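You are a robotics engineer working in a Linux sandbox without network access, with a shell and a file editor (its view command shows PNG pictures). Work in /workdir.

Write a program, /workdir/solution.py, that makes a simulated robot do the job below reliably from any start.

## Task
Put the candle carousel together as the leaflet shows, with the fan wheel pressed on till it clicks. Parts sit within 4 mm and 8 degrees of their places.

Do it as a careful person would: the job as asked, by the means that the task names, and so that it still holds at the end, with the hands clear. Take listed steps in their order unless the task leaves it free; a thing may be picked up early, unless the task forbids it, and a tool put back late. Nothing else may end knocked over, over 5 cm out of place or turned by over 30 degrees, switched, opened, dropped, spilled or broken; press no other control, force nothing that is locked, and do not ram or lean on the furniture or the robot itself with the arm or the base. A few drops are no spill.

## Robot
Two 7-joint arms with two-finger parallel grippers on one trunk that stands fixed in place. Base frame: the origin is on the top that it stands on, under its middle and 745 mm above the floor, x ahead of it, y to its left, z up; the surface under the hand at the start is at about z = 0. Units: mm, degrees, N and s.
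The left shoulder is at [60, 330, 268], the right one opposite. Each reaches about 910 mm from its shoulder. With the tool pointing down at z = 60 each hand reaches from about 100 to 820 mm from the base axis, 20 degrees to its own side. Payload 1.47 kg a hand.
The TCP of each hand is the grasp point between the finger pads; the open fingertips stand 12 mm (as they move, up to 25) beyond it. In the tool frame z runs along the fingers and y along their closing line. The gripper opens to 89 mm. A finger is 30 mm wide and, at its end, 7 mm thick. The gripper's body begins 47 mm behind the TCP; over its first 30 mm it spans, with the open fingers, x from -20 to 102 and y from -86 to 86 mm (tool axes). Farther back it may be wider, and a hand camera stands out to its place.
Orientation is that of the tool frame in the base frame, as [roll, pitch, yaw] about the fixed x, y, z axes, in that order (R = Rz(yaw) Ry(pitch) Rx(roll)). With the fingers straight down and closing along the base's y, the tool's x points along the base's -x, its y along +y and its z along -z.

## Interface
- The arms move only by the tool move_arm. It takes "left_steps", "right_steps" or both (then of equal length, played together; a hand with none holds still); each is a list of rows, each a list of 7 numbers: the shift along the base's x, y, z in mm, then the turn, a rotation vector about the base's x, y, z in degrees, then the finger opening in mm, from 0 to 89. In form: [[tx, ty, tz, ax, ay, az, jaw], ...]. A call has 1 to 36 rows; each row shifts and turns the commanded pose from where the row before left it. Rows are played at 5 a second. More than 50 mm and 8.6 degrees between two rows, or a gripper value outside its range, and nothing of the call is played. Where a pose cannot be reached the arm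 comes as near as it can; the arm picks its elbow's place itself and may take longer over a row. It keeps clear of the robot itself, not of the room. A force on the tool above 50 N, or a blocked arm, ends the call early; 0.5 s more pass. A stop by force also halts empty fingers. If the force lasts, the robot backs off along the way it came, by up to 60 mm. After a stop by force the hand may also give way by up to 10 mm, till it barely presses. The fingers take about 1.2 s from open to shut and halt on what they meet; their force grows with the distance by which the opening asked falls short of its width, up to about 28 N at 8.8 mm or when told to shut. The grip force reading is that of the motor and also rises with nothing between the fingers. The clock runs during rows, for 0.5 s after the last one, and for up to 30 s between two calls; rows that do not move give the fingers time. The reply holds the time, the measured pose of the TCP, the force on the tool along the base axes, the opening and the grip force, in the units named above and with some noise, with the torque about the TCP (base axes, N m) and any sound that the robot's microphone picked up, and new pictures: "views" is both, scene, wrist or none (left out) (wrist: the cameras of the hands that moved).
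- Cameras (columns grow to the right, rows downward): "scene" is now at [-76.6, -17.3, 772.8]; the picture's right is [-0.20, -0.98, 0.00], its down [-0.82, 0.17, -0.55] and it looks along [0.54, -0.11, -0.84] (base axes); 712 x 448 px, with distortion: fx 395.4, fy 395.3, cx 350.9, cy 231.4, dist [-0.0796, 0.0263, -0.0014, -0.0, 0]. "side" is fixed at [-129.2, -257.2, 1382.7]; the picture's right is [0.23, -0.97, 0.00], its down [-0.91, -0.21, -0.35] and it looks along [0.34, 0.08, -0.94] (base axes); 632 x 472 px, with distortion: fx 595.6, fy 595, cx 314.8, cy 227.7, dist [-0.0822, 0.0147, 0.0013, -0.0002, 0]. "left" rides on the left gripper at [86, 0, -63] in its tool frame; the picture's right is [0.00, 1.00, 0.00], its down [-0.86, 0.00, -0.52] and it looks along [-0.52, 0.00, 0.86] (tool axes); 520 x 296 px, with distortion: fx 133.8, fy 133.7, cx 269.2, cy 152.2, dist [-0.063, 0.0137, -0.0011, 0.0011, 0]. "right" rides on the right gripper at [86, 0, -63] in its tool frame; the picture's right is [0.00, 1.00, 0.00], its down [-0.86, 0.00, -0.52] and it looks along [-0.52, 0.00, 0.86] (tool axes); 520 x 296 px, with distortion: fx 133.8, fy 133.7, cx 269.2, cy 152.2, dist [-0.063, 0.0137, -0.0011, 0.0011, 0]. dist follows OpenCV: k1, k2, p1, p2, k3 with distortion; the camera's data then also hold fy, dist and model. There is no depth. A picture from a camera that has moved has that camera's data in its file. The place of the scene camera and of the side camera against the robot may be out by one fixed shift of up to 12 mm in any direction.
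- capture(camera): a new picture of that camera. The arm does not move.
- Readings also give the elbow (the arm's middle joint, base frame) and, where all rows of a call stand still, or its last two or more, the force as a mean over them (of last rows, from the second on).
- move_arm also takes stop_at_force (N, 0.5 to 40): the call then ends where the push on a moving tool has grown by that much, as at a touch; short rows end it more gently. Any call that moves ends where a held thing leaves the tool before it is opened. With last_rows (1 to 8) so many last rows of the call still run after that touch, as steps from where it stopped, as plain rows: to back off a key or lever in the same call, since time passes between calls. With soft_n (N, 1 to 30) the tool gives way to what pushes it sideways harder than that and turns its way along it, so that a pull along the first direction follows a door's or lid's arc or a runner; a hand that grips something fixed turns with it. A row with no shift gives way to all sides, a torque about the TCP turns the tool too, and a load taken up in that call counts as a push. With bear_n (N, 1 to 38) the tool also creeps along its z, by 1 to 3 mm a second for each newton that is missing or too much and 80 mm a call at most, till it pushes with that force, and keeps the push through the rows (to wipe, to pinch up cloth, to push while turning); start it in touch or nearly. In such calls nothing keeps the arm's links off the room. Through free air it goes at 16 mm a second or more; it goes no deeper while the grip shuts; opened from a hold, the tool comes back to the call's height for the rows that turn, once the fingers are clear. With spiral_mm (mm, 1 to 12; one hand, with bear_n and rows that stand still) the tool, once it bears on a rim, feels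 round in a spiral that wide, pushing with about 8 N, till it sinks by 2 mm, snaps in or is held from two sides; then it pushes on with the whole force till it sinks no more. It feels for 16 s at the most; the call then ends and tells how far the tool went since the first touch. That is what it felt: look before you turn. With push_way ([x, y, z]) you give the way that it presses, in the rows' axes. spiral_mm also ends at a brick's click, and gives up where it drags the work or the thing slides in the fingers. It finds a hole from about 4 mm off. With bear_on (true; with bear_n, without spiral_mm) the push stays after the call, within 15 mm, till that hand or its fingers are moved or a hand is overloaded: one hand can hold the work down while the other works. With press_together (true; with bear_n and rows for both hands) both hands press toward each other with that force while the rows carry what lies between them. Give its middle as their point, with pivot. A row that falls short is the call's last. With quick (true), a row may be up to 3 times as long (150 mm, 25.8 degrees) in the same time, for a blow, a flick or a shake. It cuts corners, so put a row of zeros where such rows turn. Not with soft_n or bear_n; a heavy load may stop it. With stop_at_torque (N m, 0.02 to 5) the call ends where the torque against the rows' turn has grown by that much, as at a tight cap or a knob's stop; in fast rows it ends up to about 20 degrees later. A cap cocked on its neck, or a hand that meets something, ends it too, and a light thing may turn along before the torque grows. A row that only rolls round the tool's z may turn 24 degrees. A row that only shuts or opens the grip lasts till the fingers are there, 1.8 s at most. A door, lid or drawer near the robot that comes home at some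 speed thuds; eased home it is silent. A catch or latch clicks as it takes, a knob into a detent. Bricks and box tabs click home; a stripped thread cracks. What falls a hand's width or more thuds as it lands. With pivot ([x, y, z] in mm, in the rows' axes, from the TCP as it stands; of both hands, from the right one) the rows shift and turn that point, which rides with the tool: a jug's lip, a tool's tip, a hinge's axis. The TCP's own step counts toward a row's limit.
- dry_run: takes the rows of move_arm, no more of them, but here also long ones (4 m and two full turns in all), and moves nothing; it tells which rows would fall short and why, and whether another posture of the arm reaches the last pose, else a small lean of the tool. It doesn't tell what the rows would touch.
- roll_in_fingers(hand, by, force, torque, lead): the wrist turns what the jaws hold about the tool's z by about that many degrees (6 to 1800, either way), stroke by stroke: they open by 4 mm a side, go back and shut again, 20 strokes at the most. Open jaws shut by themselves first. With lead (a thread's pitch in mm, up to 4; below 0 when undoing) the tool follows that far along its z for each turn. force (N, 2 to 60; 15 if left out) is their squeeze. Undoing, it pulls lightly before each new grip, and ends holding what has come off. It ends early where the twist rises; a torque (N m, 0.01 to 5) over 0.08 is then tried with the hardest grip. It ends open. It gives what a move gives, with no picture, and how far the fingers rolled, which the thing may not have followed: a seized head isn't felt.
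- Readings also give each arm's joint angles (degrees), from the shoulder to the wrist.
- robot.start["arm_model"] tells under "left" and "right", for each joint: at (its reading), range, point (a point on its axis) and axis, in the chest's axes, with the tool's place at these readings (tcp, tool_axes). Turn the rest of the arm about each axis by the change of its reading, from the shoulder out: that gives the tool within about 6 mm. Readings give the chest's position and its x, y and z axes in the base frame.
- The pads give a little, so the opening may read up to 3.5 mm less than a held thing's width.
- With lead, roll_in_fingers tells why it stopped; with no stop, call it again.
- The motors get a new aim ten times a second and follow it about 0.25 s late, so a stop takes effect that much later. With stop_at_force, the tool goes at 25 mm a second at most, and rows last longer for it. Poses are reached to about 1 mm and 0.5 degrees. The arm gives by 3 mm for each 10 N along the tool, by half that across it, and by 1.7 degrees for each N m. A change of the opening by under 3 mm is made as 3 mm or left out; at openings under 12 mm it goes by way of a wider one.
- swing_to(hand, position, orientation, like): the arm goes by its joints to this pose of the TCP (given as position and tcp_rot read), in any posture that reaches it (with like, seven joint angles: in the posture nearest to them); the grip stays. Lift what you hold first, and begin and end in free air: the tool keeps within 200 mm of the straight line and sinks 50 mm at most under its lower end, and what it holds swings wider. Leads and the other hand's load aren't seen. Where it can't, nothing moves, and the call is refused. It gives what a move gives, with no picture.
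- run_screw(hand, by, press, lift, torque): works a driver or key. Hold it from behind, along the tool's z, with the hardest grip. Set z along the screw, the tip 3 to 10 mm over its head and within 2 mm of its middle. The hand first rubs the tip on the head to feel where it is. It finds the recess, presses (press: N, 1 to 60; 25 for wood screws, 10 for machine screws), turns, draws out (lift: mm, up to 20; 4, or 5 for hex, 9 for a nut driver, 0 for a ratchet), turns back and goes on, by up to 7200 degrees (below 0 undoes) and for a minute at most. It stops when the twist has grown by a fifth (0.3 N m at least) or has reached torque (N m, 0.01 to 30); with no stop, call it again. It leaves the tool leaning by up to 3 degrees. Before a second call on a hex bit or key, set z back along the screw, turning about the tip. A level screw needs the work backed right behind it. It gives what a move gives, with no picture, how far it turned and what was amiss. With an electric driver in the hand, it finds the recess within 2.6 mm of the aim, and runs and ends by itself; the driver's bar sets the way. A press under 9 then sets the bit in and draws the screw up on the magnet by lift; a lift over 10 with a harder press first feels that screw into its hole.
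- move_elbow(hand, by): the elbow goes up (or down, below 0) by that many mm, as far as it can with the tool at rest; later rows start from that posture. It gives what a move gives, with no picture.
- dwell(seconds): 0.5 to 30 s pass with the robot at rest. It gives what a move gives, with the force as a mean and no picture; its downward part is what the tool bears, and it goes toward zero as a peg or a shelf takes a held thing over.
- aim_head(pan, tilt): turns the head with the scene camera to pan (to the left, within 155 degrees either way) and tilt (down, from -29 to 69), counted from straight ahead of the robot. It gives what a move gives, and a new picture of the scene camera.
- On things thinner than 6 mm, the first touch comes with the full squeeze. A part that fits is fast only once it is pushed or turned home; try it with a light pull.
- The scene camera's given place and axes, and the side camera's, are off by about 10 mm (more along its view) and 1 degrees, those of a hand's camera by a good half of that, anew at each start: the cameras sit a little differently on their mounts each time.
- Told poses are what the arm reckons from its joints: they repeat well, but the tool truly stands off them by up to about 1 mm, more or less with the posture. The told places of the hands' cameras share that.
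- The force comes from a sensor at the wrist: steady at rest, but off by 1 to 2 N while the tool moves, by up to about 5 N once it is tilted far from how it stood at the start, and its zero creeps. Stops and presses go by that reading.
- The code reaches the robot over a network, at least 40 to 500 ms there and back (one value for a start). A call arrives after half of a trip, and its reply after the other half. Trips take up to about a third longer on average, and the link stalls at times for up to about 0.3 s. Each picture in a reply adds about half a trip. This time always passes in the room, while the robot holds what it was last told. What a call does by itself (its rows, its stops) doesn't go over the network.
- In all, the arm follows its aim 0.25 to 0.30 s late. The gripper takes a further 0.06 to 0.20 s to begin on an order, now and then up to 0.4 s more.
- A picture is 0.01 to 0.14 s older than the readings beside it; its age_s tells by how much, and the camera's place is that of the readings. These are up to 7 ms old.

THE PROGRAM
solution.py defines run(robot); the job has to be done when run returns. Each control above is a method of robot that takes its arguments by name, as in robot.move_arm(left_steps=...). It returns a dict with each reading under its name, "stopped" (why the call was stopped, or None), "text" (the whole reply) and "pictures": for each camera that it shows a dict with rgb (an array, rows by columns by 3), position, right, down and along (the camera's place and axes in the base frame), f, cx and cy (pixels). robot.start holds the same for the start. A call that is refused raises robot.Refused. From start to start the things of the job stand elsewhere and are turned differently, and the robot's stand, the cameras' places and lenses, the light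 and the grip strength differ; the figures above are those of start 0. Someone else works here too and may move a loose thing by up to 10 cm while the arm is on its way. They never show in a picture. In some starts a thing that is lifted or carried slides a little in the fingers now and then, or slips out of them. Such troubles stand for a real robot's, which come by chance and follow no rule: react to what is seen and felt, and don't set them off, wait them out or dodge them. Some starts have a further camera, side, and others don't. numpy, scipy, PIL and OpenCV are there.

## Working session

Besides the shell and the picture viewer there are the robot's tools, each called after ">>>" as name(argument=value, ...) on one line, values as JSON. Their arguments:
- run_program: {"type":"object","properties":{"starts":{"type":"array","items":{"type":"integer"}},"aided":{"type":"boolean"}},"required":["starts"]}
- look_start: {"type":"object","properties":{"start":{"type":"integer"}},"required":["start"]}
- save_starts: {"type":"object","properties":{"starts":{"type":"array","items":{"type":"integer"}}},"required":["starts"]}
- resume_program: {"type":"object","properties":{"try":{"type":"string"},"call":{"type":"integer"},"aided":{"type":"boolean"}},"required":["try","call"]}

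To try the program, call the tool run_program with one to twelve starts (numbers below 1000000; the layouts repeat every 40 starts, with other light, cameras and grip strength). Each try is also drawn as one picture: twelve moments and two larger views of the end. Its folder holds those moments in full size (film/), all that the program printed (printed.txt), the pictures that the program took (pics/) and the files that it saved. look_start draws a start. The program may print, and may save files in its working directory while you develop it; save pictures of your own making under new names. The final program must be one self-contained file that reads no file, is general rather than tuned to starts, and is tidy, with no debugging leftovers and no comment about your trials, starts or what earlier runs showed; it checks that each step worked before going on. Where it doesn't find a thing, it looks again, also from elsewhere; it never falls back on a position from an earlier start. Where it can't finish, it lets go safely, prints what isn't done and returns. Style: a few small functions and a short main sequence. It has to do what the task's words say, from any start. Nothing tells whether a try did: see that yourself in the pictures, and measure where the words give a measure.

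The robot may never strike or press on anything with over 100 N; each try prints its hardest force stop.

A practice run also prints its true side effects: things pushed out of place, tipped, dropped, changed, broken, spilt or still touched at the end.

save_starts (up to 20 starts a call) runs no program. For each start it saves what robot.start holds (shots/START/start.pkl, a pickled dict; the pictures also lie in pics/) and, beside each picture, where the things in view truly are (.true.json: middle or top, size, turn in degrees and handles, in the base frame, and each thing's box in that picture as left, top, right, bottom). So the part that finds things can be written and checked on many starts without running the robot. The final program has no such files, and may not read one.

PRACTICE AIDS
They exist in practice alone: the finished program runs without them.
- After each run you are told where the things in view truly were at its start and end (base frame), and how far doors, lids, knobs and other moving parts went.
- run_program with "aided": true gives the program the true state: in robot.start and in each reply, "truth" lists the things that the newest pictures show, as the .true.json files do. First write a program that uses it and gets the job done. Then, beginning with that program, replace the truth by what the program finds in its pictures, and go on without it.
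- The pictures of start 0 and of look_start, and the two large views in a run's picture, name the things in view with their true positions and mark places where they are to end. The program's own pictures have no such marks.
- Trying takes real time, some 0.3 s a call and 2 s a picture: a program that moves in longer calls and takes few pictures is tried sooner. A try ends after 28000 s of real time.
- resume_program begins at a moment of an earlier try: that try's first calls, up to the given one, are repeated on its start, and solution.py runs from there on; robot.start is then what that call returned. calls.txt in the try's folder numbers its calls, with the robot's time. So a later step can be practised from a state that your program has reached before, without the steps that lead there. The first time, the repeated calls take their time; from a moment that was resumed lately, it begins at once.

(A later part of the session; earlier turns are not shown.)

>>> run_program(starts=[275,279,280,281,282,283,284,285,286,287,288,289])

```text
start 275: the program ran to its end; ended at 1696 s after 890 calls; force stops 0; side effects: none; picture: runs/056_start275/film.png
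truly, at the start (base frame, mm): carousel base middle [388.0, -70.0, 9.0], turned -91.0 degrees; red turntable middle [468.0, 128.0, 87.0], turned -91.0 degrees; wooden fir middle [226.0, 242.0, 31.0], turned -54.0 degrees; wooden snowman middle [372.0, 375.0, 11.0], turned -174.0 degrees; wooden bell middle [543.0, 315.0, 25.0], turned -122.0 degrees; turned post middle [500.0, 223.0, 71.0], turned -91.0 degrees; red candle middle [366.0, 105.0, 41.0], turned -91.0 degrees; turned post middle [471.0, 278.0, 71.0], turned -91.0 degrees; red candle middle [367.0, 165.0, 41.0], turned -91.0 degrees; turned post middle [435.0, 224.0, 71.0], turned -91.0 degrees; red candle middle [368.0, 225.0, 41.0], turned -91.0 degrees; green crown piece middle [347.0, -253.0, 31.0], turned -30.0 degrees; fan vane middle [205.0, -368.0, 9.0], turned -98.0 degrees; fan vane middle [344.0, -402.0, 29.0], turned 90.0 degrees; fan vane middle [383.0, -501.0, 9.0], turned -179.0 degrees; fan vane middle [592.0, -376.0, 9.0], turned 52.0 degrees
truly, at the end (base frame, mm): carousel base middle [388.0, -70.0, 9.0], turned -91.0 degrees; red turntable middle [389.0, -70.0, 84.0], turned -89.0 degrees; wooden fir middle [404.0, -96.0, 56.0], turned -60.0 degrees; wooden snowman middle [403.0, -43.0, 53.0], turned 15.0 degrees; wooden bell middle [358.0, -71.0, 49.0], turned 33.0 degrees; turned post middle [356.0, -125.0, 68.0], turned -142.0 degrees; red candle middle [431.0, 2.0, 41.0], turned -101.0 degrees; turned post middle [357.0, -14.0, 68.0], turned -19.0 degrees; red candle middle [429.0, -142.0, 41.0], turned -91.0 degrees; turned post middle [452.0, -70.0, 68.0], turned -145.0 degrees; red candle middle [306.0, -68.0, 41.0], turned 140.0 degrees; green crown piece middle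 [382.0, -58.0, 123.0], turned 30.0 degrees; fan vane middle [330.0, -36.0, 181.0], turned 151.0 degrees; fan vane middle [330.0, -104.0, 181.0], turned -150.0 degrees; fan vane middle [388.0, -2.0, 181.0], turned 90.0 degrees; fan vane middle [447.0, -36.0, 181.0], turned 30.0 degrees
Trouble: the fingers missed the finial: they stood at 30 mm
The carousel is complete.
calls 890 pics 179 real 1156 cpu 140 built 19

start 279: the program ran to its end; ended at 1640 s after 822 calls; force stops 0; side effects: none; picture: runs/056_start279/film.png
truly, at the start (base frame, mm): carousel base middle [346.0, -61.0, 9.0], turned -96.0 degrees; red turntable middle [470.0, 130.0, 87.0], turned -90.0 degrees; wooden fir middle [248.0, 323.0, 31.0], turned 102.0 degrees; wooden snowman middle [443.0, 370.0, 28.0], turned 33.0 degrees; wooden bell middle [298.0, 358.0, 25.0], turned -177.0 degrees; turned post middle [500.0, 225.0, 71.0], turned -90.0 degrees; red candle middle [368.0, 105.0, 41.0], turned -90.0 degrees; turned post middle [470.0, 280.0, 71.0], turned -90.0 degrees; red candle middle [368.0, 165.0, 41.0], turned -90.0 degrees; turned post middle [435.0, 225.0, 71.0], turned -90.0 degrees; red candle middle [368.0, 225.0, 41.0], turned -90.0 degrees; green crown piece middle [347.0, -253.0, 31.0], turned -30.0 degrees; fan vane middle [213.0, -399.0, 9.0], turned -108.0 degrees; fan vane middle [344.0, -402.0, 29.0], turned 90.0 degrees; fan vane middle [396.0, -506.0, 9.0], turned -177.0 degrees; fan vane middle [432.0, -402.0, 29.0], turned 90.0 degrees
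truly, at the end (base frame, mm): carousel base middle [346.0, -61.0, 9.0], turned -96.0 degrees; red turntable middle [346.0, -61.0, 84.0], turned -93.0 degrees; wooden fir middle [360.0, -88.0, 56.0], turned 41.0 degrees; wooden snowman middle [363.0, -35.0, 53.0], turned 61.0 degrees; wooden bell middle [315.0, -59.0, 49.0], turned 3.0 degrees; turned post middle [308.0, -113.0, 68.0], turned -150.0 degrees; red candle middle [395.0, 7.0, 41.0], turned -109.0 degrees; turned post middle [319.0, -2.0, 68.0], turned -32.0 degrees; red candle middle [379.0, -137.0, 41.0], turned -106.0 degrees; turned post middle [409.0, -68.0, 68.0], turned -149.0 degrees; red candle middle [263.0, -52.0, 41.0], turned 128.0 degrees; green crown piece middle [340.0, -48.0, 123.0], turned 24.0 degrees; fan vane middle [291.0, -21.0, 181.0], turned 145.0 degrees; fan vane middle [284.0, -89.0, 181.0], turned -156.0 degrees; fan vane middle [352.0, 7.0, 181.0], turned 85.0 degrees; fan vane middle [339.0, -129.0, 181.0], turned -95.0 degrees
The carousel is complete.
calls 822 pics 168 real 1079 cpu 111 built 19

start 280: the program ran to its end; ended at 1407 s after 776 calls; force stops 0; side effects: none; picture: runs/056_start280/film.png
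truly, at the start (base frame, mm): carousel base middle [324.0, -54.0, 9.0], turned -88.0 degrees; red turntable middle [470.0, 130.0, 87.0], turned -90.0 degrees; wooden fir middle [259.0, 93.0, 31.0], turned -85.0 degrees; wooden snowman middle [365.0, 319.0, 28.0], turned -110.0 degrees; wooden bell middle [254.0, 138.0, 25.0], turned -90.0 degrees; turned post middle [500.0, 225.0, 71.0], turned -90.0 degrees; red candle middle [368.0, 105.0, 41.0], turned -90.0 degrees; turned post middle [470.0, 280.0, 71.0], turned -90.0 degrees; red candle middle [368.0, 165.0, 41.0], turned -90.0 degrees; turned post middle [435.0, 225.0, 71.0], turned -90.0 degrees; red candle middle [368.0, 225.0, 41.0], turned -90.0 degrees; green crown piece middle [340.0, -242.0, 31.0], turned -29.0 degrees; fan vane middle [397.0, -528.0, 9.0], turned -81.0 degrees; fan vane middle [340.0, -391.0, 29.0], turned 91.0 degrees; fan vane middle [384.0, -390.0, 29.0], turned 91.0 degrees; fan vane middle [607.0, -436.0, 9.0], turned -36.0 degrees
truly, at the end (base frame, mm): carousel base middle [324.0, -54.0, 9.0], turned -88.0 degrees; red turntable middle [324.0, -54.0, 84.0], turned -94.0 degrees; wooden fir middle [338.0, -81.0, 56.0], turned 18.0 degrees; wooden snowman middle [341.0, -28.0, 53.0], turned -142.0 degrees; wooden bell middle [293.0, -52.0, 49.0], turned 146.0 degrees; turned post middle [293.0, -110.0, 68.0], turned -140.0 degrees; red candle middle [367.0, -125.0, 41.0], turned -94.0 degrees; turned post middle [290.0, 1.0, 68.0], turned -41.0 degrees; red candle middle [363.0, 20.0, 41.0], turned -91.0 degrees; turned post middle [387.0, -52.0, 68.0], turned -145.0 degrees; red candle middle [240.0, -56.0, 41.0], turned 138.0 degrees; green crown piece middle [316.0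, -42.0, 123.0], turned 32.0 degrees; fan vane middle [384.0, -86.0, 181.0], turned -28.0 degrees; fan vane middle [266.0, -89.0, 181.0], turned -148.0 degrees; fan vane middle [326.0, -122.0, 181.0], turned -89.0 degrees; fan vane middle [322.0, 14.0, 181.0], turned 92.0 degrees
The carousel is complete.
calls 776 pics 164 real 964 cpu 102 built 19

start 281: the program ran to its end; ended at 2681 s after 1223 calls; force stops 0; side effects: none; picture: runs/056_start281/film.png
truly, at the start (base frame, mm): carousel base middle [270.0, -97.0, 9.0], turned -88.0 degrees; red turntable middle [558.0, 190.0, 80.0], turned -94.0 degrees; wooden fir middle [156.0, 83.0, 10.0], turned 99.0 degrees; wooden snowman middle [463.0, -26.0, 28.0], turned -64.0 degrees; wooden bell middle [302.0, 292.0, 25.0], turned -58.0 degrees; turned post middle [450.0, 175.0, 71.0], turned -90.0 degrees; red candle middle [318.0, 55.0, 41.0], turned -90.0 degrees; turned post middle [420.0, 230.0, 71.0], turned -90.0 degrees; red candle middle [318.0, 115.0, 41.0], turned -90.0 degrees; turned post middle [385.0, 175.0, 71.0], turned -90.0 degrees; red candle middle [318.0, 175.0, 41.0], turned -90.0 degrees; green crown piece middle [297.0, -303.0, 31.0], turned -30.0 degrees; fan vane middle [175.0, -493.0, 9.0], turned -85.0 degrees; fan vane middle [294.0, -452.0, 29.0], turned 90.0 degrees; fan vane middle [338.0, -452.0, 29.0], turned 90.0 degrees; fan vane middle [582.0, -486.0, 9.0], turned 6.0 degrees
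truly, at the end (base frame, mm): carousel base middle [271.0, -96.0, 9.0], turned -88.0 degrees; red turntable middle [271.0, -96.0, 84.0], turned 152.0 degrees; wooden fir middle [287.0, -122.0, 56.0], turned -103.0 degrees; wooden snowman middle [285.0, -69.0, 53.0], turned -127.0 degrees; wooden bell middle [240.0, -97.0, 49.0], turned 128.0 degrees; turned post middle [240.0, -153.0, 68.0], turned -128.0 degrees; red candle middle [314.0, -167.0, 41.0], turned 164.0 degrees; turned post middle [236.0, -42.0, 68.0], turned 117.0 degrees; red candle middle [310.0, -22.0, 41.0], turned -132.0 degrees; turned post middle [335.0, -94.0, 68.0], turned -140.0 degrees; red candle middle [188.0, -99.0, 41.0], turned 142.0 degrees; green crown piece middle [263.0, -85.0, 123.0], turned 32.0 degrees; fan vane middle [269.0, -28.0, 181.0], turned 92.0 degrees; fan vane middle [213.0, -131.0, 181.0], turned -149.0 degrees; fan vane middle [273.0, -164.0, 181.0], turned -89.0 degrees; fan vane middle [328.0, -60.0, 181.0], turned 32.0 degrees
Trouble: the candle does not go in
Trouble: the candle does not go in
Trouble: there is no place for the hands to meet
The carousel is complete.
calls 1223 pics 189 real 1593 cpu 126 built 19

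start 282: the program ran to its end; ended at 1667 s after 871 calls; force stops 0; side effects: none; picture: runs/056_start282/film.png
truly, at the start (base frame, mm): carousel base middle [326.0, -56.0, 9.0], turned -95.0 degrees; red turntable middle [392.0, 127.0, 87.0], turned -92.0 degrees; wooden fir middle [278.0, 379.0, 11.0], turned 31.0 degrees; wooden snowman middle [494.0, -10.0, 28.0], turned -105.0 degrees; wooden bell middle [467.0, 347.0, 25.0], turned 13.0 degrees; turned post middle [425.0, 221.0, 71.0], turned -92.0 degrees; red candle middle [289.0, 105.0, 41.0], turned -92.0 degrees; turned post middle [396.0, 277.0, 71.0], turned -92.0 degrees; red candle middle [291.0, 165.0, 41.0], turned -92.0 degrees; turned post middle [360.0, 223.0, 71.0], turned -92.0 degrees; red candle middle [293.0, 225.0, 41.0], turned -92.0 degrees; green crown piece middle [347.0, -253.0, 31.0], turned -30.0 degrees; fan vane middle [221.0, -434.0, 11.0], turned -78.0 degrees; fan vane middle [322.0, -525.0, 9.0], turned -133.0 degrees; fan vane middle [441.0, -521.0, 9.0], turned -24.0 degrees; fan vane middle [432.0, -402.0, 29.0], turned 90.0 degrees
truly, at the end (base frame, mm): carousel base middle [326.0, -56.0, 9.0], turned -95.0 degrees; red turntable middle [327.0, -56.0, 84.0], turned -94.0 degrees; wooden fir middle [340.0, -84.0, 56.0], turned 69.0 degrees; wooden snowman middle [344.0, -31.0, 53.0], turned -171.0 degrees; wooden bell middle [296.0, -53.0, 49.0], turned -155.0 degrees; turned post middle [289.0, -108.0, 68.0], turned -152.0 degrees; red candle middle [374.0, 12.0, 41.0], turned -99.0 degrees; turned post middle [299.0, 3.0, 68.0], turned -40.0 degrees; red candle middle [361.0, -131.0, 41.0], turned -105.0 degrees; turned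 post middle [390.0, -61.0, 68.0], turned -149.0 degrees; red candle middle [243.0, -48.0, 41.0], turned 130.0 degrees; green crown piece middle [340.0, -57.0, 123.0], turned -95.0 degrees; fan vane middle [271.0, -17.0, 181.0], turned 145.0 degrees; fan vane middle [388.0, -27.0, 181.0], turned 25.0 degrees; fan vane middle [332.0, 12.0, 181.0], turned 85.0 degrees; fan vane middle [265.0, -85.0, 181.0], turned -155.0 degrees
Trouble: the vane slipped out
The carousel is complete.
calls 871 pics 173 real 1139 cpu 127 built 19

start 283: the program ran to its end; ended at 1752 s after 814 calls; force stops 0; side effects: none; picture: runs/056_start283/film.png
truly, at the start (base frame, mm): carousel base middle [325.0, -46.0, 9.0], turned -88.0 degrees; red turntable middle [470.0, 130.0, 87.0], turned -90.0 degrees; wooden fir middle [240.0, 108.0, 31.0], turned 169.0 degrees; wooden snowman middle [459.0, 357.0, 28.0], turned -36.0 degrees; wooden bell middle [301.0, 324.0, 25.0], turned 162.0 degrees; turned post middle [500.0, 225.0, 71.0], turned -90.0 degrees; red candle middle [368.0, 105.0, 41.0], turned -90.0 degrees; turned post middle [470.0, 280.0, 71.0], turned -90.0 degrees; red candle middle [368.0, 165.0, 41.0], turned -90.0 degrees; turned post middle [435.0, 225.0, 71.0], turned -90.0 degrees; red candle middle [368.0, 225.0, 41.0], turned -90.0 degrees; green crown piece middle [330.0, -238.0, 31.0], turned -31.0 degrees; fan vane middle [225.0, -376.0, 10.0], turned -174.0 degrees; fan vane middle [354.0, -504.0, 9.0], turned 5.0 degrees; fan vane middle [368.0, -387.0, 29.0], turned 89.0 degrees; fan vane middle [412.0, -388.0, 29.0], turned 89.0 degrees
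truly, at the end (base frame, mm): carousel base middle [325.0, -46.0, 9.0], turned -88.0 degrees; red turntable middle [326.0, -46.0, 84.0], turned -88.0 degrees; wooden fir middle [342.0, -72.0, 56.0], turned -153.0 degrees; wooden snowman middle [341.0, -19.0, 53.0], turned -11.0 degrees; wooden bell middle [295.0, -47.0, 49.0], turned -81.0 degrees; turned post middle [295.0, -103.0, 68.0], turned -136.0 degrees; red candle middle [365.0, 27.0, 41.0], turned -103.0 degrees; turned post middle [292.0, 8.0, 68.0], turned -32.0 degrees; red candle middle [369.0, -117.0, 41.0], turned -102.0 degrees; turned post middle [389.0, -44.0, 68.0], turned -148.0 degrees; red candle middle [242.0, -49.0, 41.0], turned 141.0 degrees; green crown piece middle [339.0, -46.0, 123.0], turned -88.0 degrees; fan vane middle [385.0, -79.0, 181.0], turned -29.0 degrees; fan vane middle [384.0, -12.0, 181.0], turned 31.0 degrees; fan vane middle [267.0, -81.0, 181.0], turned -149.0 degrees; fan vane middle [327.0, -114.0, 181.0], turned -89.0 degrees
Trouble: there is no room to grip the vane
Trouble: there is no room to grip the vane
Trouble: there is no room to grip the vane
The carousel is complete.
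calls 814 pics 166 real 1113 cpu 114 built 19

start 284: the program ran to its end; ended at 1683 s after 842 calls; force stops 0; side effects: none; picture: runs/056_start284/film.png
truly, at the start (base frame, mm): carousel base middle [356.0, -69.0, 9.0], turned -178.0 degrees; red turntable middle [470.0, 130.0, 87.0], turned -90.0 degrees; wooden fir middle [555.0, 284.0, 31.0], turned 128.0 degrees; wooden snowman middle [251.0, 173.0, 28.0], turned 91.0 degrees; wooden bell middle [516.0, 43.0, 25.0], turned -8.0 degrees; turned post middle [500.0, 225.0, 71.0], turned -90.0 degrees; red candle middle [368.0, 105.0, 41.0], turned -90.0 degrees; turned post middle [470.0, 280.0, 71.0], turned -90.0 degrees; red candle middle [368.0, 165.0, 41.0], turned -90.0 degrees; turned post middle [435.0, 225.0, 71.0], turned -90.0 degrees; red candle middle [368.0, 225.0, 41.0], turned -90.0 degrees; green crown piece middle [347.0, -253.0, 31.0], turned -30.0 degrees; fan vane middle [251.0, -468.0, 11.0], turned 76.0 degrees; fan vane middle [344.0, -402.0, 29.0], turned 90.0 degrees; fan vane middle [225.0, -246.0, 9.0], turned 79.0 degrees; fan vane middle [377.0, -489.0, 9.0], turned 174.0 degrees
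truly, at the end (base frame, mm): carousel base middle [356.0, -69.0, 9.0], turned -178.0 degrees; red turntable middle [356.0, -69.0, 84.0], turned -55.0 degrees; wooden fir middle [384.0, -82.0, 56.0], turned 106.0 degrees; wooden snowman middle [353.0, -38.0, 53.0], turned -15.0 degrees; wooden bell middle [331.0, -86.0, 49.0], turned -18.0 degrees; turned post middle [410.0, -35.0, 68.0], turned -53.0 degrees; red candle middle [353.0, 14.0, 41.0], turned -73.0 degrees; turned post middle [299.0, -39.0, 68.0], turned 106.0 degrees; red candle middle [429.0, -107.0, 41.0], turned -62.0 degrees; turned post middle [358.0, -133.0, 68.0], turned 179.0 degrees; red candle middle [286.0, -114.0, 41.0], turned 138.0 degrees; green crown piece middle [344.0, -62.0, 123.0], turned 62.0 degrees; fan vane middle [392.0, -126.0, 181.0], turned -58.0 degrees; fan vane middle [289.0, -70.0, 181.0], turned -179.0 degrees; fan vane middle [324.0, -128.0, 181.0], turned -118.0 degrees; fan vane middle [388.0, -9.0, 181.0], turned 62.0 degrees
Trouble: the other hand cannot take the vane
The carousel is complete.
calls 842 pics 169 real 1119 cpu 126 built 19

start 285: the program ran to its end; ended at 1716 s after 817 calls; force stops 0; side effects: none; picture: runs/056_start285/film.png
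truly, at the start (base frame, mm): carousel base middle [318.0, -107.0, 9.0], turned -93.0 degrees; red turntable middle [189.0, 111.0, 77.0], turned -1.0 degrees; wooden fir middle [352.0, 296.0, 31.0], turned 152.0 degrees; wooden snowman middle [546.0, 249.0, 11.0], turned -58.0 degrees; wooden bell middle [401.0, 282.0, 25.0], turned -44.0 degrees; turned post middle [450.0, 175.0, 71.0], turned -90.0 degrees; red candle middle [318.0, 55.0, 41.0], turned -90.0 degrees; turned post middle [420.0, 230.0, 71.0], turned -90.0 degrees; red candle middle [318.0, 115.0, 41.0], turned -90.0 degrees; turned post middle [385.0, 175.0, 71.0], turned -90.0 degrees; red candle middle [318.0, 175.0, 41.0], turned -90.0 degrees; green crown piece middle [297.0, -303.0, 31.0], turned -30.0 degrees; fan vane middle [250.0, -452.0, 29.0], turned 90.0 degrees; fan vane middle [172.0, -451.0, 9.0], turned 76.0 degrees; fan vane middle [333.0, -474.0, 30.0], turned -74.0 degrees; fan vane middle [228.0, -568.0, 9.0], turned -47.0 degrees
truly, at the end (base frame, mm): carousel base middle [318.0, -107.0, 9.0], turned -93.0 degrees; red turntable middle [318.0, -107.0, 84.0], turned 29.0 degrees; wooden fir middle [333.0, -134.0, 56.0], turned 30.0 degrees; wooden snowman middle [334.0, -81.0, 53.0], turned 162.0 degrees; wooden bell middle [287.0, -107.0, 49.0], turned 73.0 degrees; turned post middle [283.0, -161.0, 68.0], turned -151.0 degrees; red candle middle [363.0, -37.0, 41.0], turned -104.0 degrees; turned post middle [289.0, -51.0, 68.0], turned 9.0 degrees; red candle middle [355.0, -182.0, 41.0], turned -84.0 degrees; turned post middle [382.0, -111.0, 68.0], turned -146.0 degrees; red candle middle [235.0, -103.0, 41.0], turned 127.0 degrees; green crown piece middle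 [311.0, -95.0, 123.0], turned 27.0 degrees; fan vane middle [258.0, -138.0, 181.0], turned -153.0 degrees; fan vane middle [322.0, -40.0, 181.0], turned 87.0 degrees; fan vane middle [261.0, -71.0, 181.0], turned 147.0 degrees; fan vane middle [375.0, -144.0, 181.0], turned -33.0 degrees
The carousel is complete.
calls 817 pics 170 real 1141 cpu 108 built 19

start 286: the program ran to its end; ended at 1640 s after 867 calls; force stops 0; side effects: none; picture: runs/056_start286/film.png
truly, at the start (base frame, mm): carousel base middle [299.0, -57.0, 9.0], turned 87.0 degrees; red turntable middle [470.0, 130.0, 87.0], turned -90.0 degrees; wooden fir middle [451.0, 42.0, 31.0], turned 45.0 degrees; wooden snowman middle [247.0, 179.0, 28.0], turned -49.0 degrees; wooden bell middle [453.0, 376.0, 25.0], turned -31.0 degrees; turned post middle [500.0, 225.0, 71.0], turned -90.0 degrees; red candle middle [368.0, 105.0, 41.0], turned -90.0 degrees; turned post middle [470.0, 280.0, 71.0], turned -90.0 degrees; red candle middle [368.0, 165.0, 41.0], turned -90.0 degrees; turned post middle [435.0, 225.0, 71.0], turned -90.0 degrees; red candle middle [368.0, 225.0, 41.0], turned -90.0 degrees; green crown piece middle [347.0, -253.0, 31.0], turned -30.0 degrees; fan vane middle [452.0, -515.0, 9.0], turned 174.0 degrees; fan vane middle [213.0, -441.0, 9.0], turned 108.0 degrees; fan vane middle [388.0, -402.0, 29.0], turned 90.0 degrees; fan vane middle [432.0, -402.0, 29.0], turned 90.0 degrees
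truly, at the end (base frame, mm): carousel base middle [299.0, -57.0, 9.0], turned 87.0 degrees; red turntable middle [299.0, -57.0, 84.0], turned -155.0 degrees; wooden fir middle [330.0, -60.0, 56.0], turned -3.0 degrees; wooden snowman middle [286.0, -29.0, 53.0], turned 30.0 degrees; wooden bell middle [281.0, -82.0, 49.0], turned -152.0 degrees; turned post middle [334.0, -4.0, 68.0], turned -15.0 degrees; red candle middle [382.0, -62.0, 41.0], turned -158.0 degrees; turned post middle [235.0, -54.0, 68.0], turned 125.0 degrees; red candle middle [262.0, 17.0, 41.0], turned -39.0 degrees; turned post middle [328.0, -114.0, 68.0], turned -177.0 degrees; red candle middle [253.0, -127.0, 41.0], turned -177.0 degrees; green crown piece middle [285.0, -57.0, 123.0], turned 87.0 degrees; fan vane middle [359.0, -26.0, 181.0], turned 27.0 degrees; fan vane middle [303.0, 11.0, 181.0], turned 87.0 degrees; fan vane middle [239.0, -88.0, 181.0], turned -153.0 degrees; fan vane middle [296.0, -125.0, 181.0], turned -93.0 degrees
Trouble: the fir slipped out
The carousel is complete.
calls 867 pics 181 real 1097 cpu 130 built 19

start 287: the program ran to its end; ended at 1775 s after 861 calls; force stops 0; side effects: none; picture: runs/056_start287/film.png
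truly, at the start (base frame, mm): carousel base middle [298.0, -98.0, 9.0], turned -91.0 degrees; red turntable middle [420.0, 80.0, 87.0], turned -90.0 degrees; wooden fir middle [164.0, 2.0, 31.0], turned -103.0 degrees; wooden snowman middle [212.0, 111.0, 28.0], turned 31.0 degrees; wooden bell middle [403.0, 307.0, 25.0], turned 178.0 degrees; turned post middle [450.0, 175.0, 71.0], turned -90.0 degrees; red candle middle [318.0, 55.0, 41.0], turned -90.0 degrees; turned post middle [420.0, 230.0, 71.0], turned -90.0 degrees; red candle middle [318.0, 115.0, 41.0], turned -90.0 degrees; turned post middle [385.0, 175.0, 71.0], turned -90.0 degrees; red candle middle [318.0, 175.0, 41.0], turned -90.0 degrees; green crown piece middle [285.0, -303.0, 31.0], turned -30.0 degrees; fan vane middle [176.0, -534.0, 11.0], turned -15.0 degrees; fan vane middle [310.0, -579.0, 9.0], turned -74.0 degrees; fan vane middle [326.0, -452.0, 29.0], turned 90.0 degrees; fan vane middle [559.0, -437.0, 9.0], turned 44.0 degrees
truly, at the end (base frame, mm): carousel base middle [298.0, -98.0, 9.0], turned -91.0 degrees; red turntable middle [298.0, -98.0, 84.0], turned -91.0 degrees; wooden fir middle [313.0, -125.0, 56.0], turned -89.0 degrees; wooden snowman middle [314.0, -71.0, 53.0], turned -151.0 degrees; wooden bell middle [268.0, -98.0, 49.0], turned -13.0 degrees; turned post middle [265.0, -154.0, 68.0], turned -138.0 degrees; red candle middle [341.0, -27.0, 41.0], turned -104.0 degrees; turned post middle [267.0, -42.0, 68.0], turned 73.0 degrees; red candle middle [339.0, -171.0, 41.0], turned -85.0 degrees; turned post middle [362.0, -99.0, 68.0], turned -141.0 degrees; red candle middle [215.0, -97.0, 41.0], turned 140.0 degrees; green crown piece middle [291.0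, -86.0, 123.0], turned 29.0 degrees; fan vane middle [240.0, -64.0, 181.0], turned 150.0 degrees; fan vane middle [357.0, -64.0, 181.0], turned 30.0 degrees; fan vane middle [240.0, -132.0, 181.0], turned -150.0 degrees; fan vane middle [298.0, -30.0, 181.0], turned 90.0 degrees
Trouble: the turntable slipped out
The carousel is complete.
calls 861 pics 173 real 1165 cpu 115 built 19

start 288: the program ran to its end; ended at 1782 s after 962 calls; force stops 0; side effects: none; picture: runs/056_start288/film.png
truly, at the start (base frame, mm): carousel base middle [295.0, -110.0, 9.0], turned -90.0 degrees; red turntable middle [404.0, 85.0, 87.0], turned -90.0 degrees; wooden fir middle [426.0, -36.0, 31.0], turned 95.0 degrees; wooden snowman middle [243.0, 310.0, 28.0], turned -110.0 degrees; wooden bell middle [329.0, 302.0, 25.0], turned 163.0 degrees; turned post middle [433.0, 180.0, 71.0], turned -90.0 degrees; red candle middle [302.0, 60.0, 41.0], turned -90.0 degrees; turned post middle [403.0, 235.0, 71.0], turned -90.0 degrees; red candle middle [302.0, 120.0, 41.0], turned -90.0 degrees; turned post middle [368.0, 180.0, 71.0], turned -90.0 degrees; red candle middle [301.0, 180.0, 41.0], turned -90.0 degrees; green crown piece middle [267.0, -289.0, 31.0], turned -31.0 degrees; fan vane middle [161.0, -435.0, 15.0], turned -7.0 degrees; fan vane middle [346.0, -578.0, 9.0], turned -113.0 degrees; fan vane middle [306.0, -439.0, 29.0], turned 89.0 degrees; fan vane middle [350.0, -439.0, 29.0], turned 89.0 degrees
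truly, at the end (base frame, mm): carousel base middle [295.0, -110.0, 9.0], turned -90.0 degrees; red turntable middle [296.0, -110.0, 84.0], turned -92.0 degrees; wooden fir middle [310.0, -138.0, 56.0], turned 162.0 degrees; wooden snowman middle [312.0, -84.0, 53.0], turned -91.0 degrees; wooden bell middle [265.0, -109.0, 49.0], turned -49.0 degrees; turned post middle [359.0, -111.0, 68.0], turned -79.0 degrees; red candle middle [337.0, -182.0, 41.0], turned -89.0 degrees; turned post middle [264.0, -55.0, 68.0], turned 77.0 degrees; red candle middle [337.0, -38.0, 41.0], turned -99.0 degrees; turned post middle [264.0, -166.0, 68.0], turned 148.0 degrees; red candle middle [212.0, -110.0, 41.0], turned 130.0 degrees; green crown piece middle [310.0, -111.0, 123.0], turned -90.0 degrees; fan vane middle [294.0, -43.0, 181.0], turned 91.0 degrees; fan vane middle [355.0, -143.0, 181.0], turned -29.0 degrees; fan vane middle [237.0, -145.0, 181.0], turned -149.0 degrees; fan vane middle [297.0, -178.0, 181.0], turned -89.0 degrees
Trouble: the bell slipped out
Trouble: the bell is not where it was
The carousel is complete.
calls 962 pics 184 real 1221 cpu 118 built 19

start 289: the program ran to its end; ended at 1481 s after 794 calls; force stops 0; side effects: none; picture: runs/056_start289/film.png
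truly, at the start (base frame, mm): carousel base middle [281.0, -63.0, 9.0], turned -94.0 degrees; red turntable middle [525.0, 260.0, 80.0], turned -166.0 degrees; wooden fir middle [202.0, 345.0, 31.0], turned -77.0 degrees; wooden snowman middle [143.0, 133.0, 28.0], turned 92.0 degrees; wooden bell middle [124.0, 176.0, 25.0], turned 86.0 degrees; turned post middle [400.0, 225.0, 71.0], turned -90.0 degrees; red candle middle [268.0, 105.0, 41.0], turned -90.0 degrees; turned post middle [370.0, 280.0, 71.0], turned -90.0 degrees; red candle middle [268.0, 165.0, 41.0], turned -90.0 degrees; turned post middle [335.0, 225.0, 71.0], turned -90.0 degrees; red candle middle [268.0, 225.0, 41.0], turned -90.0 degrees; green crown piece middle [247.0, -253.0, 31.0], turned -30.0 degrees; fan vane middle [200.0, -402.0, 29.0], turned 90.0 degrees; fan vane middle [128.0, -459.0, 9.0], turned 79.0 degrees; fan vane middle [288.0, -402.0, 29.0], turned 90.0 degrees; fan vane middle [285.0, -528.0, 9.0], turned -118.0 degrees
truly, at the end (base frame, mm): carousel base middle [281.0, -63.0, 9.0], turned -94.0 degrees; red turntable middle [281.0, -63.0, 84.0], turned 146.0 degrees; wooden fir middle [295.0, -91.0, 56.0], turned -155.0 degrees; wooden snowman middle [299.0, -38.0, 53.0], turned 109.0 degrees; wooden bell middle [251.0, -61.0, 49.0], turned -18.0 degrees; turned post middle [245.0, -116.0, 68.0], turned -144.0 degrees; red candle middle [328.0, 6.0, 41.0], turned -105.0 degrees; turned post middle [253.0, -5.0, 68.0], turned -42.0 degrees; red candle middle [317.0, -138.0, 41.0], turned -110.0 degrees; turned post middle [345.0, -68.0, 68.0], turned -151.0 degrees; red candle middle [198.0, -57.0, 41.0], turned 123.0 degrees; green crown piece middle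 [275.0, -51.0, 123.0], turned 26.0 degrees; fan vane middle [275.0, -131.0, 181.0], turned -95.0 degrees; fan vane middle [288.0, 4.0, 181.0], turned 85.0 degrees; fan vane middle [220.0, -92.0, 181.0], turned -155.0 degrees; fan vane middle [337.0, -102.0, 181.0], turned -35.0 degrees
The carousel is complete.
calls 794 pics 162 real 1013 cpu 114 built 19
```

```bash
cd /workdir; grep -c leant runs/056_*/trace.txt; grep -n "SHORT" runs/056_*/trace.txt | cut -c1-170 | head -20; echo; grep -n "mount candle" runs/056_start281/trace.txt; awk '/mount candle/{f=1} f' runs/056_start281/trace.txt | grep -v "stopped:\|fit register" | cut -c1-170 | head -150
```

```text
runs/056_start275/trace.txt:0
runs/056_start279/trace.txt:0
runs/056_start280/trace.txt:0
runs/056_start281/trace.txt:0
runs/056_start282/trace.txt:0
runs/056_start283/trace.txt:0
runs/056_start284/trace.txt:0
runs/056_start285/trace.txt:0
runs/056_start286/trace.txt:0
runs/056_start287/trace.txt:0
runs/056_start288/trace.txt:0
runs/056_start289/trace.txt:0
runs/056_start275/trace.txt:105: 134  282   SHORT L [-2.1  2.5 -5.  -0.1 -0.  -0.1] [ 53.1  71.    1.8  22.2  -5.4 116.4  -7.6]
runs/056_start275/trace.txt:380: 376  528     SHORT R [  0.3   0.5 -11.7  -0.3   0.2   0. ] [ 41.7  23.7   1.4 110.8  -3.8  54.7 -14. ]
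runs/056_start275/trace.txt:429: 418  577     SHORT L [ 0.5 -1.2 -7.9  0.4 -0.   0.1] [50.9 42.7  2.3 79.7 -3.2 67.  -6.3]
runs/056_start275/trace.txt:493: 475  632     SHORT L [ -0.6   1.  -14.6  -0.1  -0.2  -0. ] [54.9 71.9  1.2 21.9 -1.1 86.2 -4.9]
runs/056_start275/trace.txt:506: 487  657   SHORT L [ 0.3  0.5 -4.8  0.1  0.3 -0. ] [ 47.7   9.1   2.8 105.6   0.1  65.4  -9.8]
runs/056_start275/trace.txt:518: 506  678   SHORT R [ -2.8  -1.8 -10.7  -0.3   0.4  -0. ] [ 36.6  -8.7   1.6 130.    0.3  59.2 -51.9]
runs/056_start279/trace.txt:396: 380  547     SHORT R [  0.    0.  -11.3  -0.   -0.2  -0.5] [ 44.3  20.4   1.5 115.7  -2.2  54.3  -6. ]
runs/056_start279/trace.txt:443: 419  592     SHORT L [ -0.2  -0.4 -11.    0.    0.    0. ] [53.3 35.3  3.7 92.  -4.2 62.  -7.3]
runs/056_start279/trace.txt:530: 513  694   SHORT R [ -2.5  -1.4 -10.6  -0.3   0.2  -0. ] [ 41.6 -13.8   1.5 135.    0.4  59.1 -47.1]
runs/056_start280/trace.txt:413: 398  531     SHORT R [  0.3   0.  -10.9   0.    0.1   0.1] [ 48.8  18.2   1.1 118.8  -2.6  52.4  -9.9]
runs/056_start280/trace.txt:501: 484  622   SHORT L [ -2.5   2.3 -10.5  -0.    0.4  -0. ] [ 49.9   0.    5.5 120.5   0.4  59.7 -34.8]
runs/056_start281/trace.txt:27:  68   71     SHORT R [ 0.3  0.6 27.2 -0.1 -0.   0.2] [  92.1 -115.9  -50.2  181.2  -66.6   96.2   38.3]
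runs/056_start281/trace.txt:275: 294  460   SHORT L [-0.8 -0.6 -4.4  0.4  0.1  0.1] [65.2 22.1  5.5 94.4 -2.2 74.1 -1.8]
runs/056_start281/trace.txt:384: 399  576     SHORT R [ 0.8  1.2 -7.   0.  -0.4  0.1] [ 49.9   6.3   1.9 134.3  -2.4  48.9  -8.4]
runs/056_start281/trace.txt:616: 801 1137     SHORT R [  0.3   0.1 -10.7  -0.1   0.1   0. ] [ 44.6  14.    3.4 124.9   5.5  59.6  12.6]
runs/056_start281/trace.txt:654: 835 1173     SHORT L [  0.1  -0.4 -11.    0.2   0.2   0. ] [ 73.6  10.8   3.4 131.2 -15.6  40.1 -73.4]
runs/056_start281/trace.txt:706: 890 1239   SHORT L [ -0.8   4.  -10.1  -0.1   0.2   0.1] [ 58.2   1.5   5.2 118.7   0.1  59.7 -26.5]
runs/056_start282/trace.txt:198: 224  384     SHORT L [-0.5 -0.3 -5.6 -0.  -0.4  0.1] [ 61.1  10.1   4.2 136.3 -38.   34.2 -73.1]
runs/056_start282/trace.txt:433: 426  598     SHORT L [  0.2  -0.2 -11.8  -0.2  -0.1   0. ] [56.1 32.7  1.3 96.1 -2.  60.4 -6.8]
runs/056_start282/trace.txt:497: 485  653     SHORT L [ -0.9   1.  -18.    0.    0.   -0.1] [54.2 72.9  4.7 20.6 -4.1 86.7 -3.8]

358: 367  543 mount candle
398: 415  599 mount candle
468: 573  813 mount candle
496: 596  846 mount candle
527: 627  881 mount candle
597: 784 1112 mount candle
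625: 805 1141 mount candle
 367  543 mount candle
 367  543   locate candle
 367  543     look_closer candle[318.9  54.3   1.7  -0.9   0.8 133.4] s0.87
 367  543       roundabout R 9 5 1 0.0s
 377  550       picture 79 L [319.   52.4 131.1 180.   29.9 -60.5] 
 381  553       picture 80 L [ 315.3   53.6  131.3 -179.9   30.1 -160.6] 
 381  553       levelled candle[317.2  54.6   2.9   0.6  -0.2 134.5] s0.92 -> candle[317.6  54.7   3.1   0.   -0.  137.2] s0.90
 381  553       recognise candle [318.9  54.3   1.7  -0.9   0.8 133.4] -> candle[317.6  54.7   3.1   0.   -0.  137.2] s0.90
 381  553      -> candle[317.6  54.7   3.1   0.   -0.  137.2] s0.90
 381  553    -> candle[317.6  54.7   3.1   0.   -0.  137.2] s0.90
 381  553   is_seated candle[317.6  54.7   3.1   0.   -0.  137.2] s0.90 -> False
 381  553   pick_up candle[317.6  54.7   3.1   0.   -0.  137.2] s0.90 candle
 381  555     plan_pick candle[317.6  54.7   3.1   0.   -0.  137.2] s0.90 candle -> cost 0.6 w14 tip[-1.3 -0.  48.6] z[-0.2 -0.  -1. ] lean 10 R
 383  557     take R candle[317.6  54.7   3.1   0.   -0.  137.2] s0.90 cost 0.6 w14 tip[-1.3 -0.  48.6] z[-0.2 -0.  -1. ] lean 10
 387  560       picture 81 R [ 321.8   66.9  131.5 -179.9    9.9   71.2] 
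 387  560       fit take [ 0.3  0.4 -0.  -0.  -0.  -0. ] 0.55
 390  563       hold R w13.6 [ 0.4  0.2 -0.1 11.3  0.1 65. ] 
 392  566     load candle 0.10 [ 0.1 -0.1  0.1]
 392  566   hover R candle
 395  568     watchers R [ 308.9  -22.3   76.4 -179.9    9.9   62.1] -> R
 396  570     picture 82 R [ 308.4  -22.2  109.2 -179.6    9.8   62. ] 
 396  570     carousel by base [-1.1 -1.  -0. ]
 396  570     measure_held R -> 
 396  570    -> [307.1 -24.8   4.    0.    0.   62.1] R
 396  570   insert R candle [307.1 -24.8   4.    0.    0.   62.1]
 399  576     SHORT R [ 0.8  1.2 -7.   0.  -0.4  0.1] [ 49.9   6.3   1.9 134.3  -2.4  48.9  -8.4]
 399  576     lower R [307.1 -24.8   4.    0.    0.   62.1] -> 5.40
 402  578     picture 83 R [ 307.4  -23.5  109.6 -179.8    9.8   62. ] 
 402  578     carousel by base [ 0.4 -0.1  0.1]
 402  578     measure_held R -> 
 405  585     lower R [307.3 -24.9   4.    0.    0.   62.2] -> 12.31
 409  592     lower R [307.3 -24.9   4.    0.    0.   62.2] -> 13.61
 412  597     lower R [307.3 -24.9   4.    0.    0.   62.2] -> -1.09
 414  598   confirm R candle candle[308.5 -23.3   2.9   0.1   0.2  62.5] s0.90
 415  599     picture 84 R [ 314.3  -13.6  130.3 -179.8   10.1   62.5] 
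 415  599     carousel by base [-2.6 -5.7  0.3]
 415  599     levelled candle[299.6 -38.2   1.2  -0.3  10.8  64.8] s0.34 -> candle[299.6 -38.2   1.2  -0.3  10.8  64.8] s0.34
 415  599     recognise candle [308.5 -23.3   2.9   0.1   0.2  62.5] -> candle[299.6 -38.2   1.2  -0.3  10.8  64.8] s0.34
 415  599 mount candle
 415  599   locate candle
 415  599     look_closer candle[308.5 -23.3   2.9   0.1   0.2  62.5] s0.90
 423  605       picture 85 L [ 312.5  -23.   131.8 -179.8   30.    15.7] 
 426  608       picture 86 L [305.9   5.9 126.5 179.8  10.  -84.3] 
 426  608       levelled candle[307.7 -24.    3.1   0.6  -0.1  62.3] s0.87 -> candle[308.1 -24.1   2.8   0.   -0.   67.8] s0.85
 426  608       recognise candle [308.5 -23.3   2.9   0.1   0.2  62.5] -> candle[308.1 -24.1   2.8   0.   -0.   67.8] s0.85
 426  608      -> candle[308.1 -24.1   2.8   0.   -0.   67.8] s0.85
 426  608    -> candle[308.1 -24.1   2.8   0.   -0.   67.8] s0.85
 426  608   is_seated candle[308.1 -24.1   2.8   0.   -0.   67.8] s0.85 -> False
 426  608   pick_up candle[308.1 -24.1   2.8   0.   -0.   67.8] s0.85 candle
 426  609     plan_pick candle[308.1 -24.1   2.8   0.   -0.   67.8] s0.85 candle -> cost 0.6 w14 tip[-2.6 -0.  49. ] z[-0.3 -0.  -0.9] lean 20 R
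 428  611     take R candle[308.1 -24.1   2.8   0.   -0.   67.8] s0.85 cost 0.6 w14 tip[-2.6 -0.  49. ] z[-0.3 -0.  -0.9] lean 20
 432  614       picture 87 R [323.1  -4.1 128.4 180.   19.8  52.5] 
 432  614       fit take [ 0.  -0.2 -0.  -0.   0.   0. ] 0.39
 435  616       hold R w13.9 [-0.2  0.1  0.1  5.1 -0.  14.2] 
 437  619     load candle 0.20 [-0.2  0.3  0.2]
 437  619   hover R candle
 440  621     watchers R [ 306.8  -25.8   76.1 -180.    19.8   62.4] -> R
 441  623     picture 88 R [ 307.   -25.9  109.3 -179.9   19.9   62.4] 
 441  623     carousel by base [-1.6 -2.1 -0.5]
 441  623     measure_held R -> 
 441  623    -> [303.3 -32.8   4.    0.    0.   62.1] R
 441  623   insert R candle [303.3 -32.8   4.    0.    0.   62.1]
 444  629     lower R [303.3 -32.8   4.    0.    0.   62.1] -> 13.53
 447  631     picture 89 R [ 305.6  -28.9  109.  -179.9   19.9   61.9] 
 447  632     carousel by base [-0.3  0.3 -0.6]
 447  632     measure_held R -> 
 450  638     lower R [303.7 -32.9   4.    0.    0.   61.5] -> 13.43
 454  644     lower R [303.7 -32.9   4.    0.    0.   61.5] -> 13.35
 458  650     lower R [303.7 -32.9   4.    0.    0.   61.5] -> 13.36
 462  656     lower R [303.7 -32.9   4.    0.    0.   61.5] -> 13.77
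 467  663     lower R [303.7 -32.9   4.    0.    0.   61.5] -> 13.72
 471  669     lower R [303.7 -32.9   4.    0.    0.   61.5] -> 13.53
 475  674     lower R [303.7 -32.9   4.    0.    0.   61.5] -> 13.36
 478  677     picture 90 R [306.3 -28.2 108.6 179.8  19.8  60.9] 
 478  677     carousel by base [-0.   0.4 -1. ]
 478  677     measure_held R -> 
 481  683     lower R [305.  -33.3   4.    0.    0.   60.5] -> 13.63
 485  689     lower R [305.  -33.3   4.    0.    0.   60.5] -> 13.45
 489  694     lower R [305.  -33.3   4.    0.    0.   60.5] -> 13.64
 493  701     lower R [305.  -33.3   4.    0.    0.   60.5] -> 13.66
 497  706     lower R [305.  -33.3   4.    0.    0.   60.5] -> 13.36
 501  712     lower R [305.  -33.3   4.    0.    0.   60.5] -> 13.66
 505  718     lower R [305.  -33.3   4.    0.    0.   60.5] -> 13.53
 509  723     lower R [305.  -33.3   4.    0.    0.   60.5] -> 13.65
 513  729     lower R [305.  -33.3   4.    0.    0.   60.5] -> 13.45
 517  735     lower R [305.  -33.3   4.    0.    0.   60.5] -> 13.47
 521  741     lower R [305.  -33.3   4.    0.    0.   60.5] -> 13.50
 525  747     lower R [305.  -33.3   4.    0.    0.   60.5] -> 13.45
 529  752     lower R [305.  -33.3   4.    0.    0.   60.5] -> 13.54
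 533  757     lower R [305.  -33.3   4.    0.    0.   60.5] -> 13.56
 537  763     lower R [305.  -33.3   4.    0.    0.   60.5] -> 13.64
 541  769     lower R [305.  -33.3   4.    0.    0.   60.5] -> 13.45
 545  775     lower R [305.  -33.3   4.    0.    0.   60.5] -> 13.46
 549  780     lower R [305.  -33.3   4.    0.    0.   60.5] -> 13.42
 554  787     lower R [305.  -33.3   4.    0.    0.   60.5] -> 13.52
 558  793     lower R [305.  -33.3   4.    0.    0.   60.5] -> 13.46
 562  798     lower R [305.  -33.3   4.    0.    0.   60.5] -> 13.47
 566  804     lower R [305.  -33.3   4.    0.    0.   60.5] -> 13.46
 570  810     lower R [305.  -33.3   4.    0.    0.   60.5] -> 13.78
 573  813     picture 91 R [ 307.2  -28.4  109.1 -179.9   19.8   60.3] 
 573  813     carousel by base [ 0.3  0.3 -0.6]
 573  813     measure_held R -> 
 573  813     !! insert the candle does not go in
 573  813   !! mount the candle does not go in
 573  813 mount candle
 573  813   hover R candle
 578  819     watchers R [ 309.4 -180.9   76.1  180.    19.8  -45.3] -> R L
 579  820     picture 92 R [ 309.5 -180.7  109.   180.    19.9  -45.5] 
 580  822     picture 93 L [ 421.7  -91.9  206.2 -179.9   45.1   36.2] 
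 580  822     carousel by base [4.4 8.8 1.3]
 580  823     hold R w13.9 [-1.2  0.2 -2.4  0.  -0.6 -0. ] 
 580  823     measure_held R -> 
 587  831     watchers R [ 315.7 -170.9   73.4  180.    19.2  -44. ] -> R L
 588  832     picture 94 R [ 315.5 -171.4  106.5  179.9   19.2  -43.8] 
 589  834     picture 95 L [414.  -66.3 207.2 179.9  45.   44.6] 
 589  834     carousel by base [ 0.1 -0.1  0.8]
 589  834     hold R w13.9 [-0.3 -0.5 -0.3  0.1 -0.1 -0.1] 
 589  834     measure_held R -> 
 589  834    -> [ 312.9 -166.8    4.    -0.     0.   -43. ] R L
 589  834   insert R L candle [ 312.9 -166.8    4.    -0.     0.   -43. ]
 592  842     lower R [ 312.9 -166.8    4.    -0.     0.   -43. ] -> 1.75
 594  845   confirm R L candle candle[ 313.3 -166.3    5.7   -0.     0.2  -43. ] s0.85
 595  845     picture 96 R [ 329.8 -183.   125.6  179.8   19.3  -43.3] 
 596  846     picture 97 L [414.  -66.4 207.2 179.9  45.   44.6] 
 596  846     carousel by base [-0.2  0.4 -0.4]
 596  846     levelled candle[ 312.2 -167.1    3.2   -1.9    0.5  -46.7] s0.62 -> candle[ 313.5 -166.3    3.4   -0.     0.   -54.3] s0.63
 596  846     recognise candle [ 313.3 -166.3    5.7   -0.     0.2  -43. ] -> candle[ 313.  -166.5    4.    -0.    -0.   -58.4] s0.60
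 596  846     is_seated candle[ 313.  -166.5    4.    -0.    -0.   -58.4] s0.60 -> True
 596  846 mount candle
 596  846   locate candle
 596  846     look_closer candle[ 318.   114.5    1.9   -0.6   -0.2 -130.9] s0.84
 601  851       picture 98 L [ 318.6  116.6  131.4 -179.9   29.8   74.4] 
 605  854       picture 99 L [ 319.3  113.3  131.2 -179.8   30.1  -45.7] 
 605  854       levelled candle[ 317.8  114.7    2.6   -0.2    0.3 -129.5] s0.84 -> candle[ 317.7  114.5    2.7   -0.     0.  -121.4] s0.84
 605  854       recognise candle [ 318.   114.5    1.9   -0.6   -0.2 -130.9] -> candle[ 317.7  114.5    2.7   -0.     0.  -121.4] s0.84
 605  854      -> candle[ 317.7  114.5    2.7   -0.     0.  -121.4] s0.84
 605  854    -> candle[ 317.7  114.5    2.7   -0.     0.  -121.4] s0.84
 605  854   is_seated candle[ 317.7  114.5    2.7   -0.     0.  -121.4] s0.84 -> False
 605  854   pick_up candle[ 317.7  114.5    2.7   -0.     0.  -121.4] s0.84 candle
 605  856     plan_pick candle[ 317.7  114.5    2.7   -0.     0.  -121.4] s0.84 candle -> cost 0.6 w14 tip[-1.3 -0.  48.6] z[-0.2 -0.  -1. ] lean 10 R
 607  858     take R candle[ 317.7  114.5    2.7   -0.     0.  -121.4] s0.84 cost 0.6 w14 tip[-1.3 -0.  48.6] z[-0.2 -0.  -1. ] lean 10
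 612  862       picture 100 R [ 324.   125.1  130.6 -179.8   10.1   61. ] 
 612  862       fit take [-0.2  0.2 -0.  -0.   0.   0.1] 0.46
 615  865       hold R w13.9 [  0.1  -0.2   0.   31.1   0.6 174.7] 
 617  867     load candle -0.10 [ 0.  -0.3 -0.1]
 617  867   hover R candle
 620  871     watchers R [ 310.1  -20.2   76.6 -179.8   10.1   61.6] -> R
 621  872     picture 101 R [ 310.3  -19.5  110.  -180.    10.    61.5] 
 621  872     carousel by base [ 0.3 -2.   0.6]
 621  872     measure_held R -> 
```

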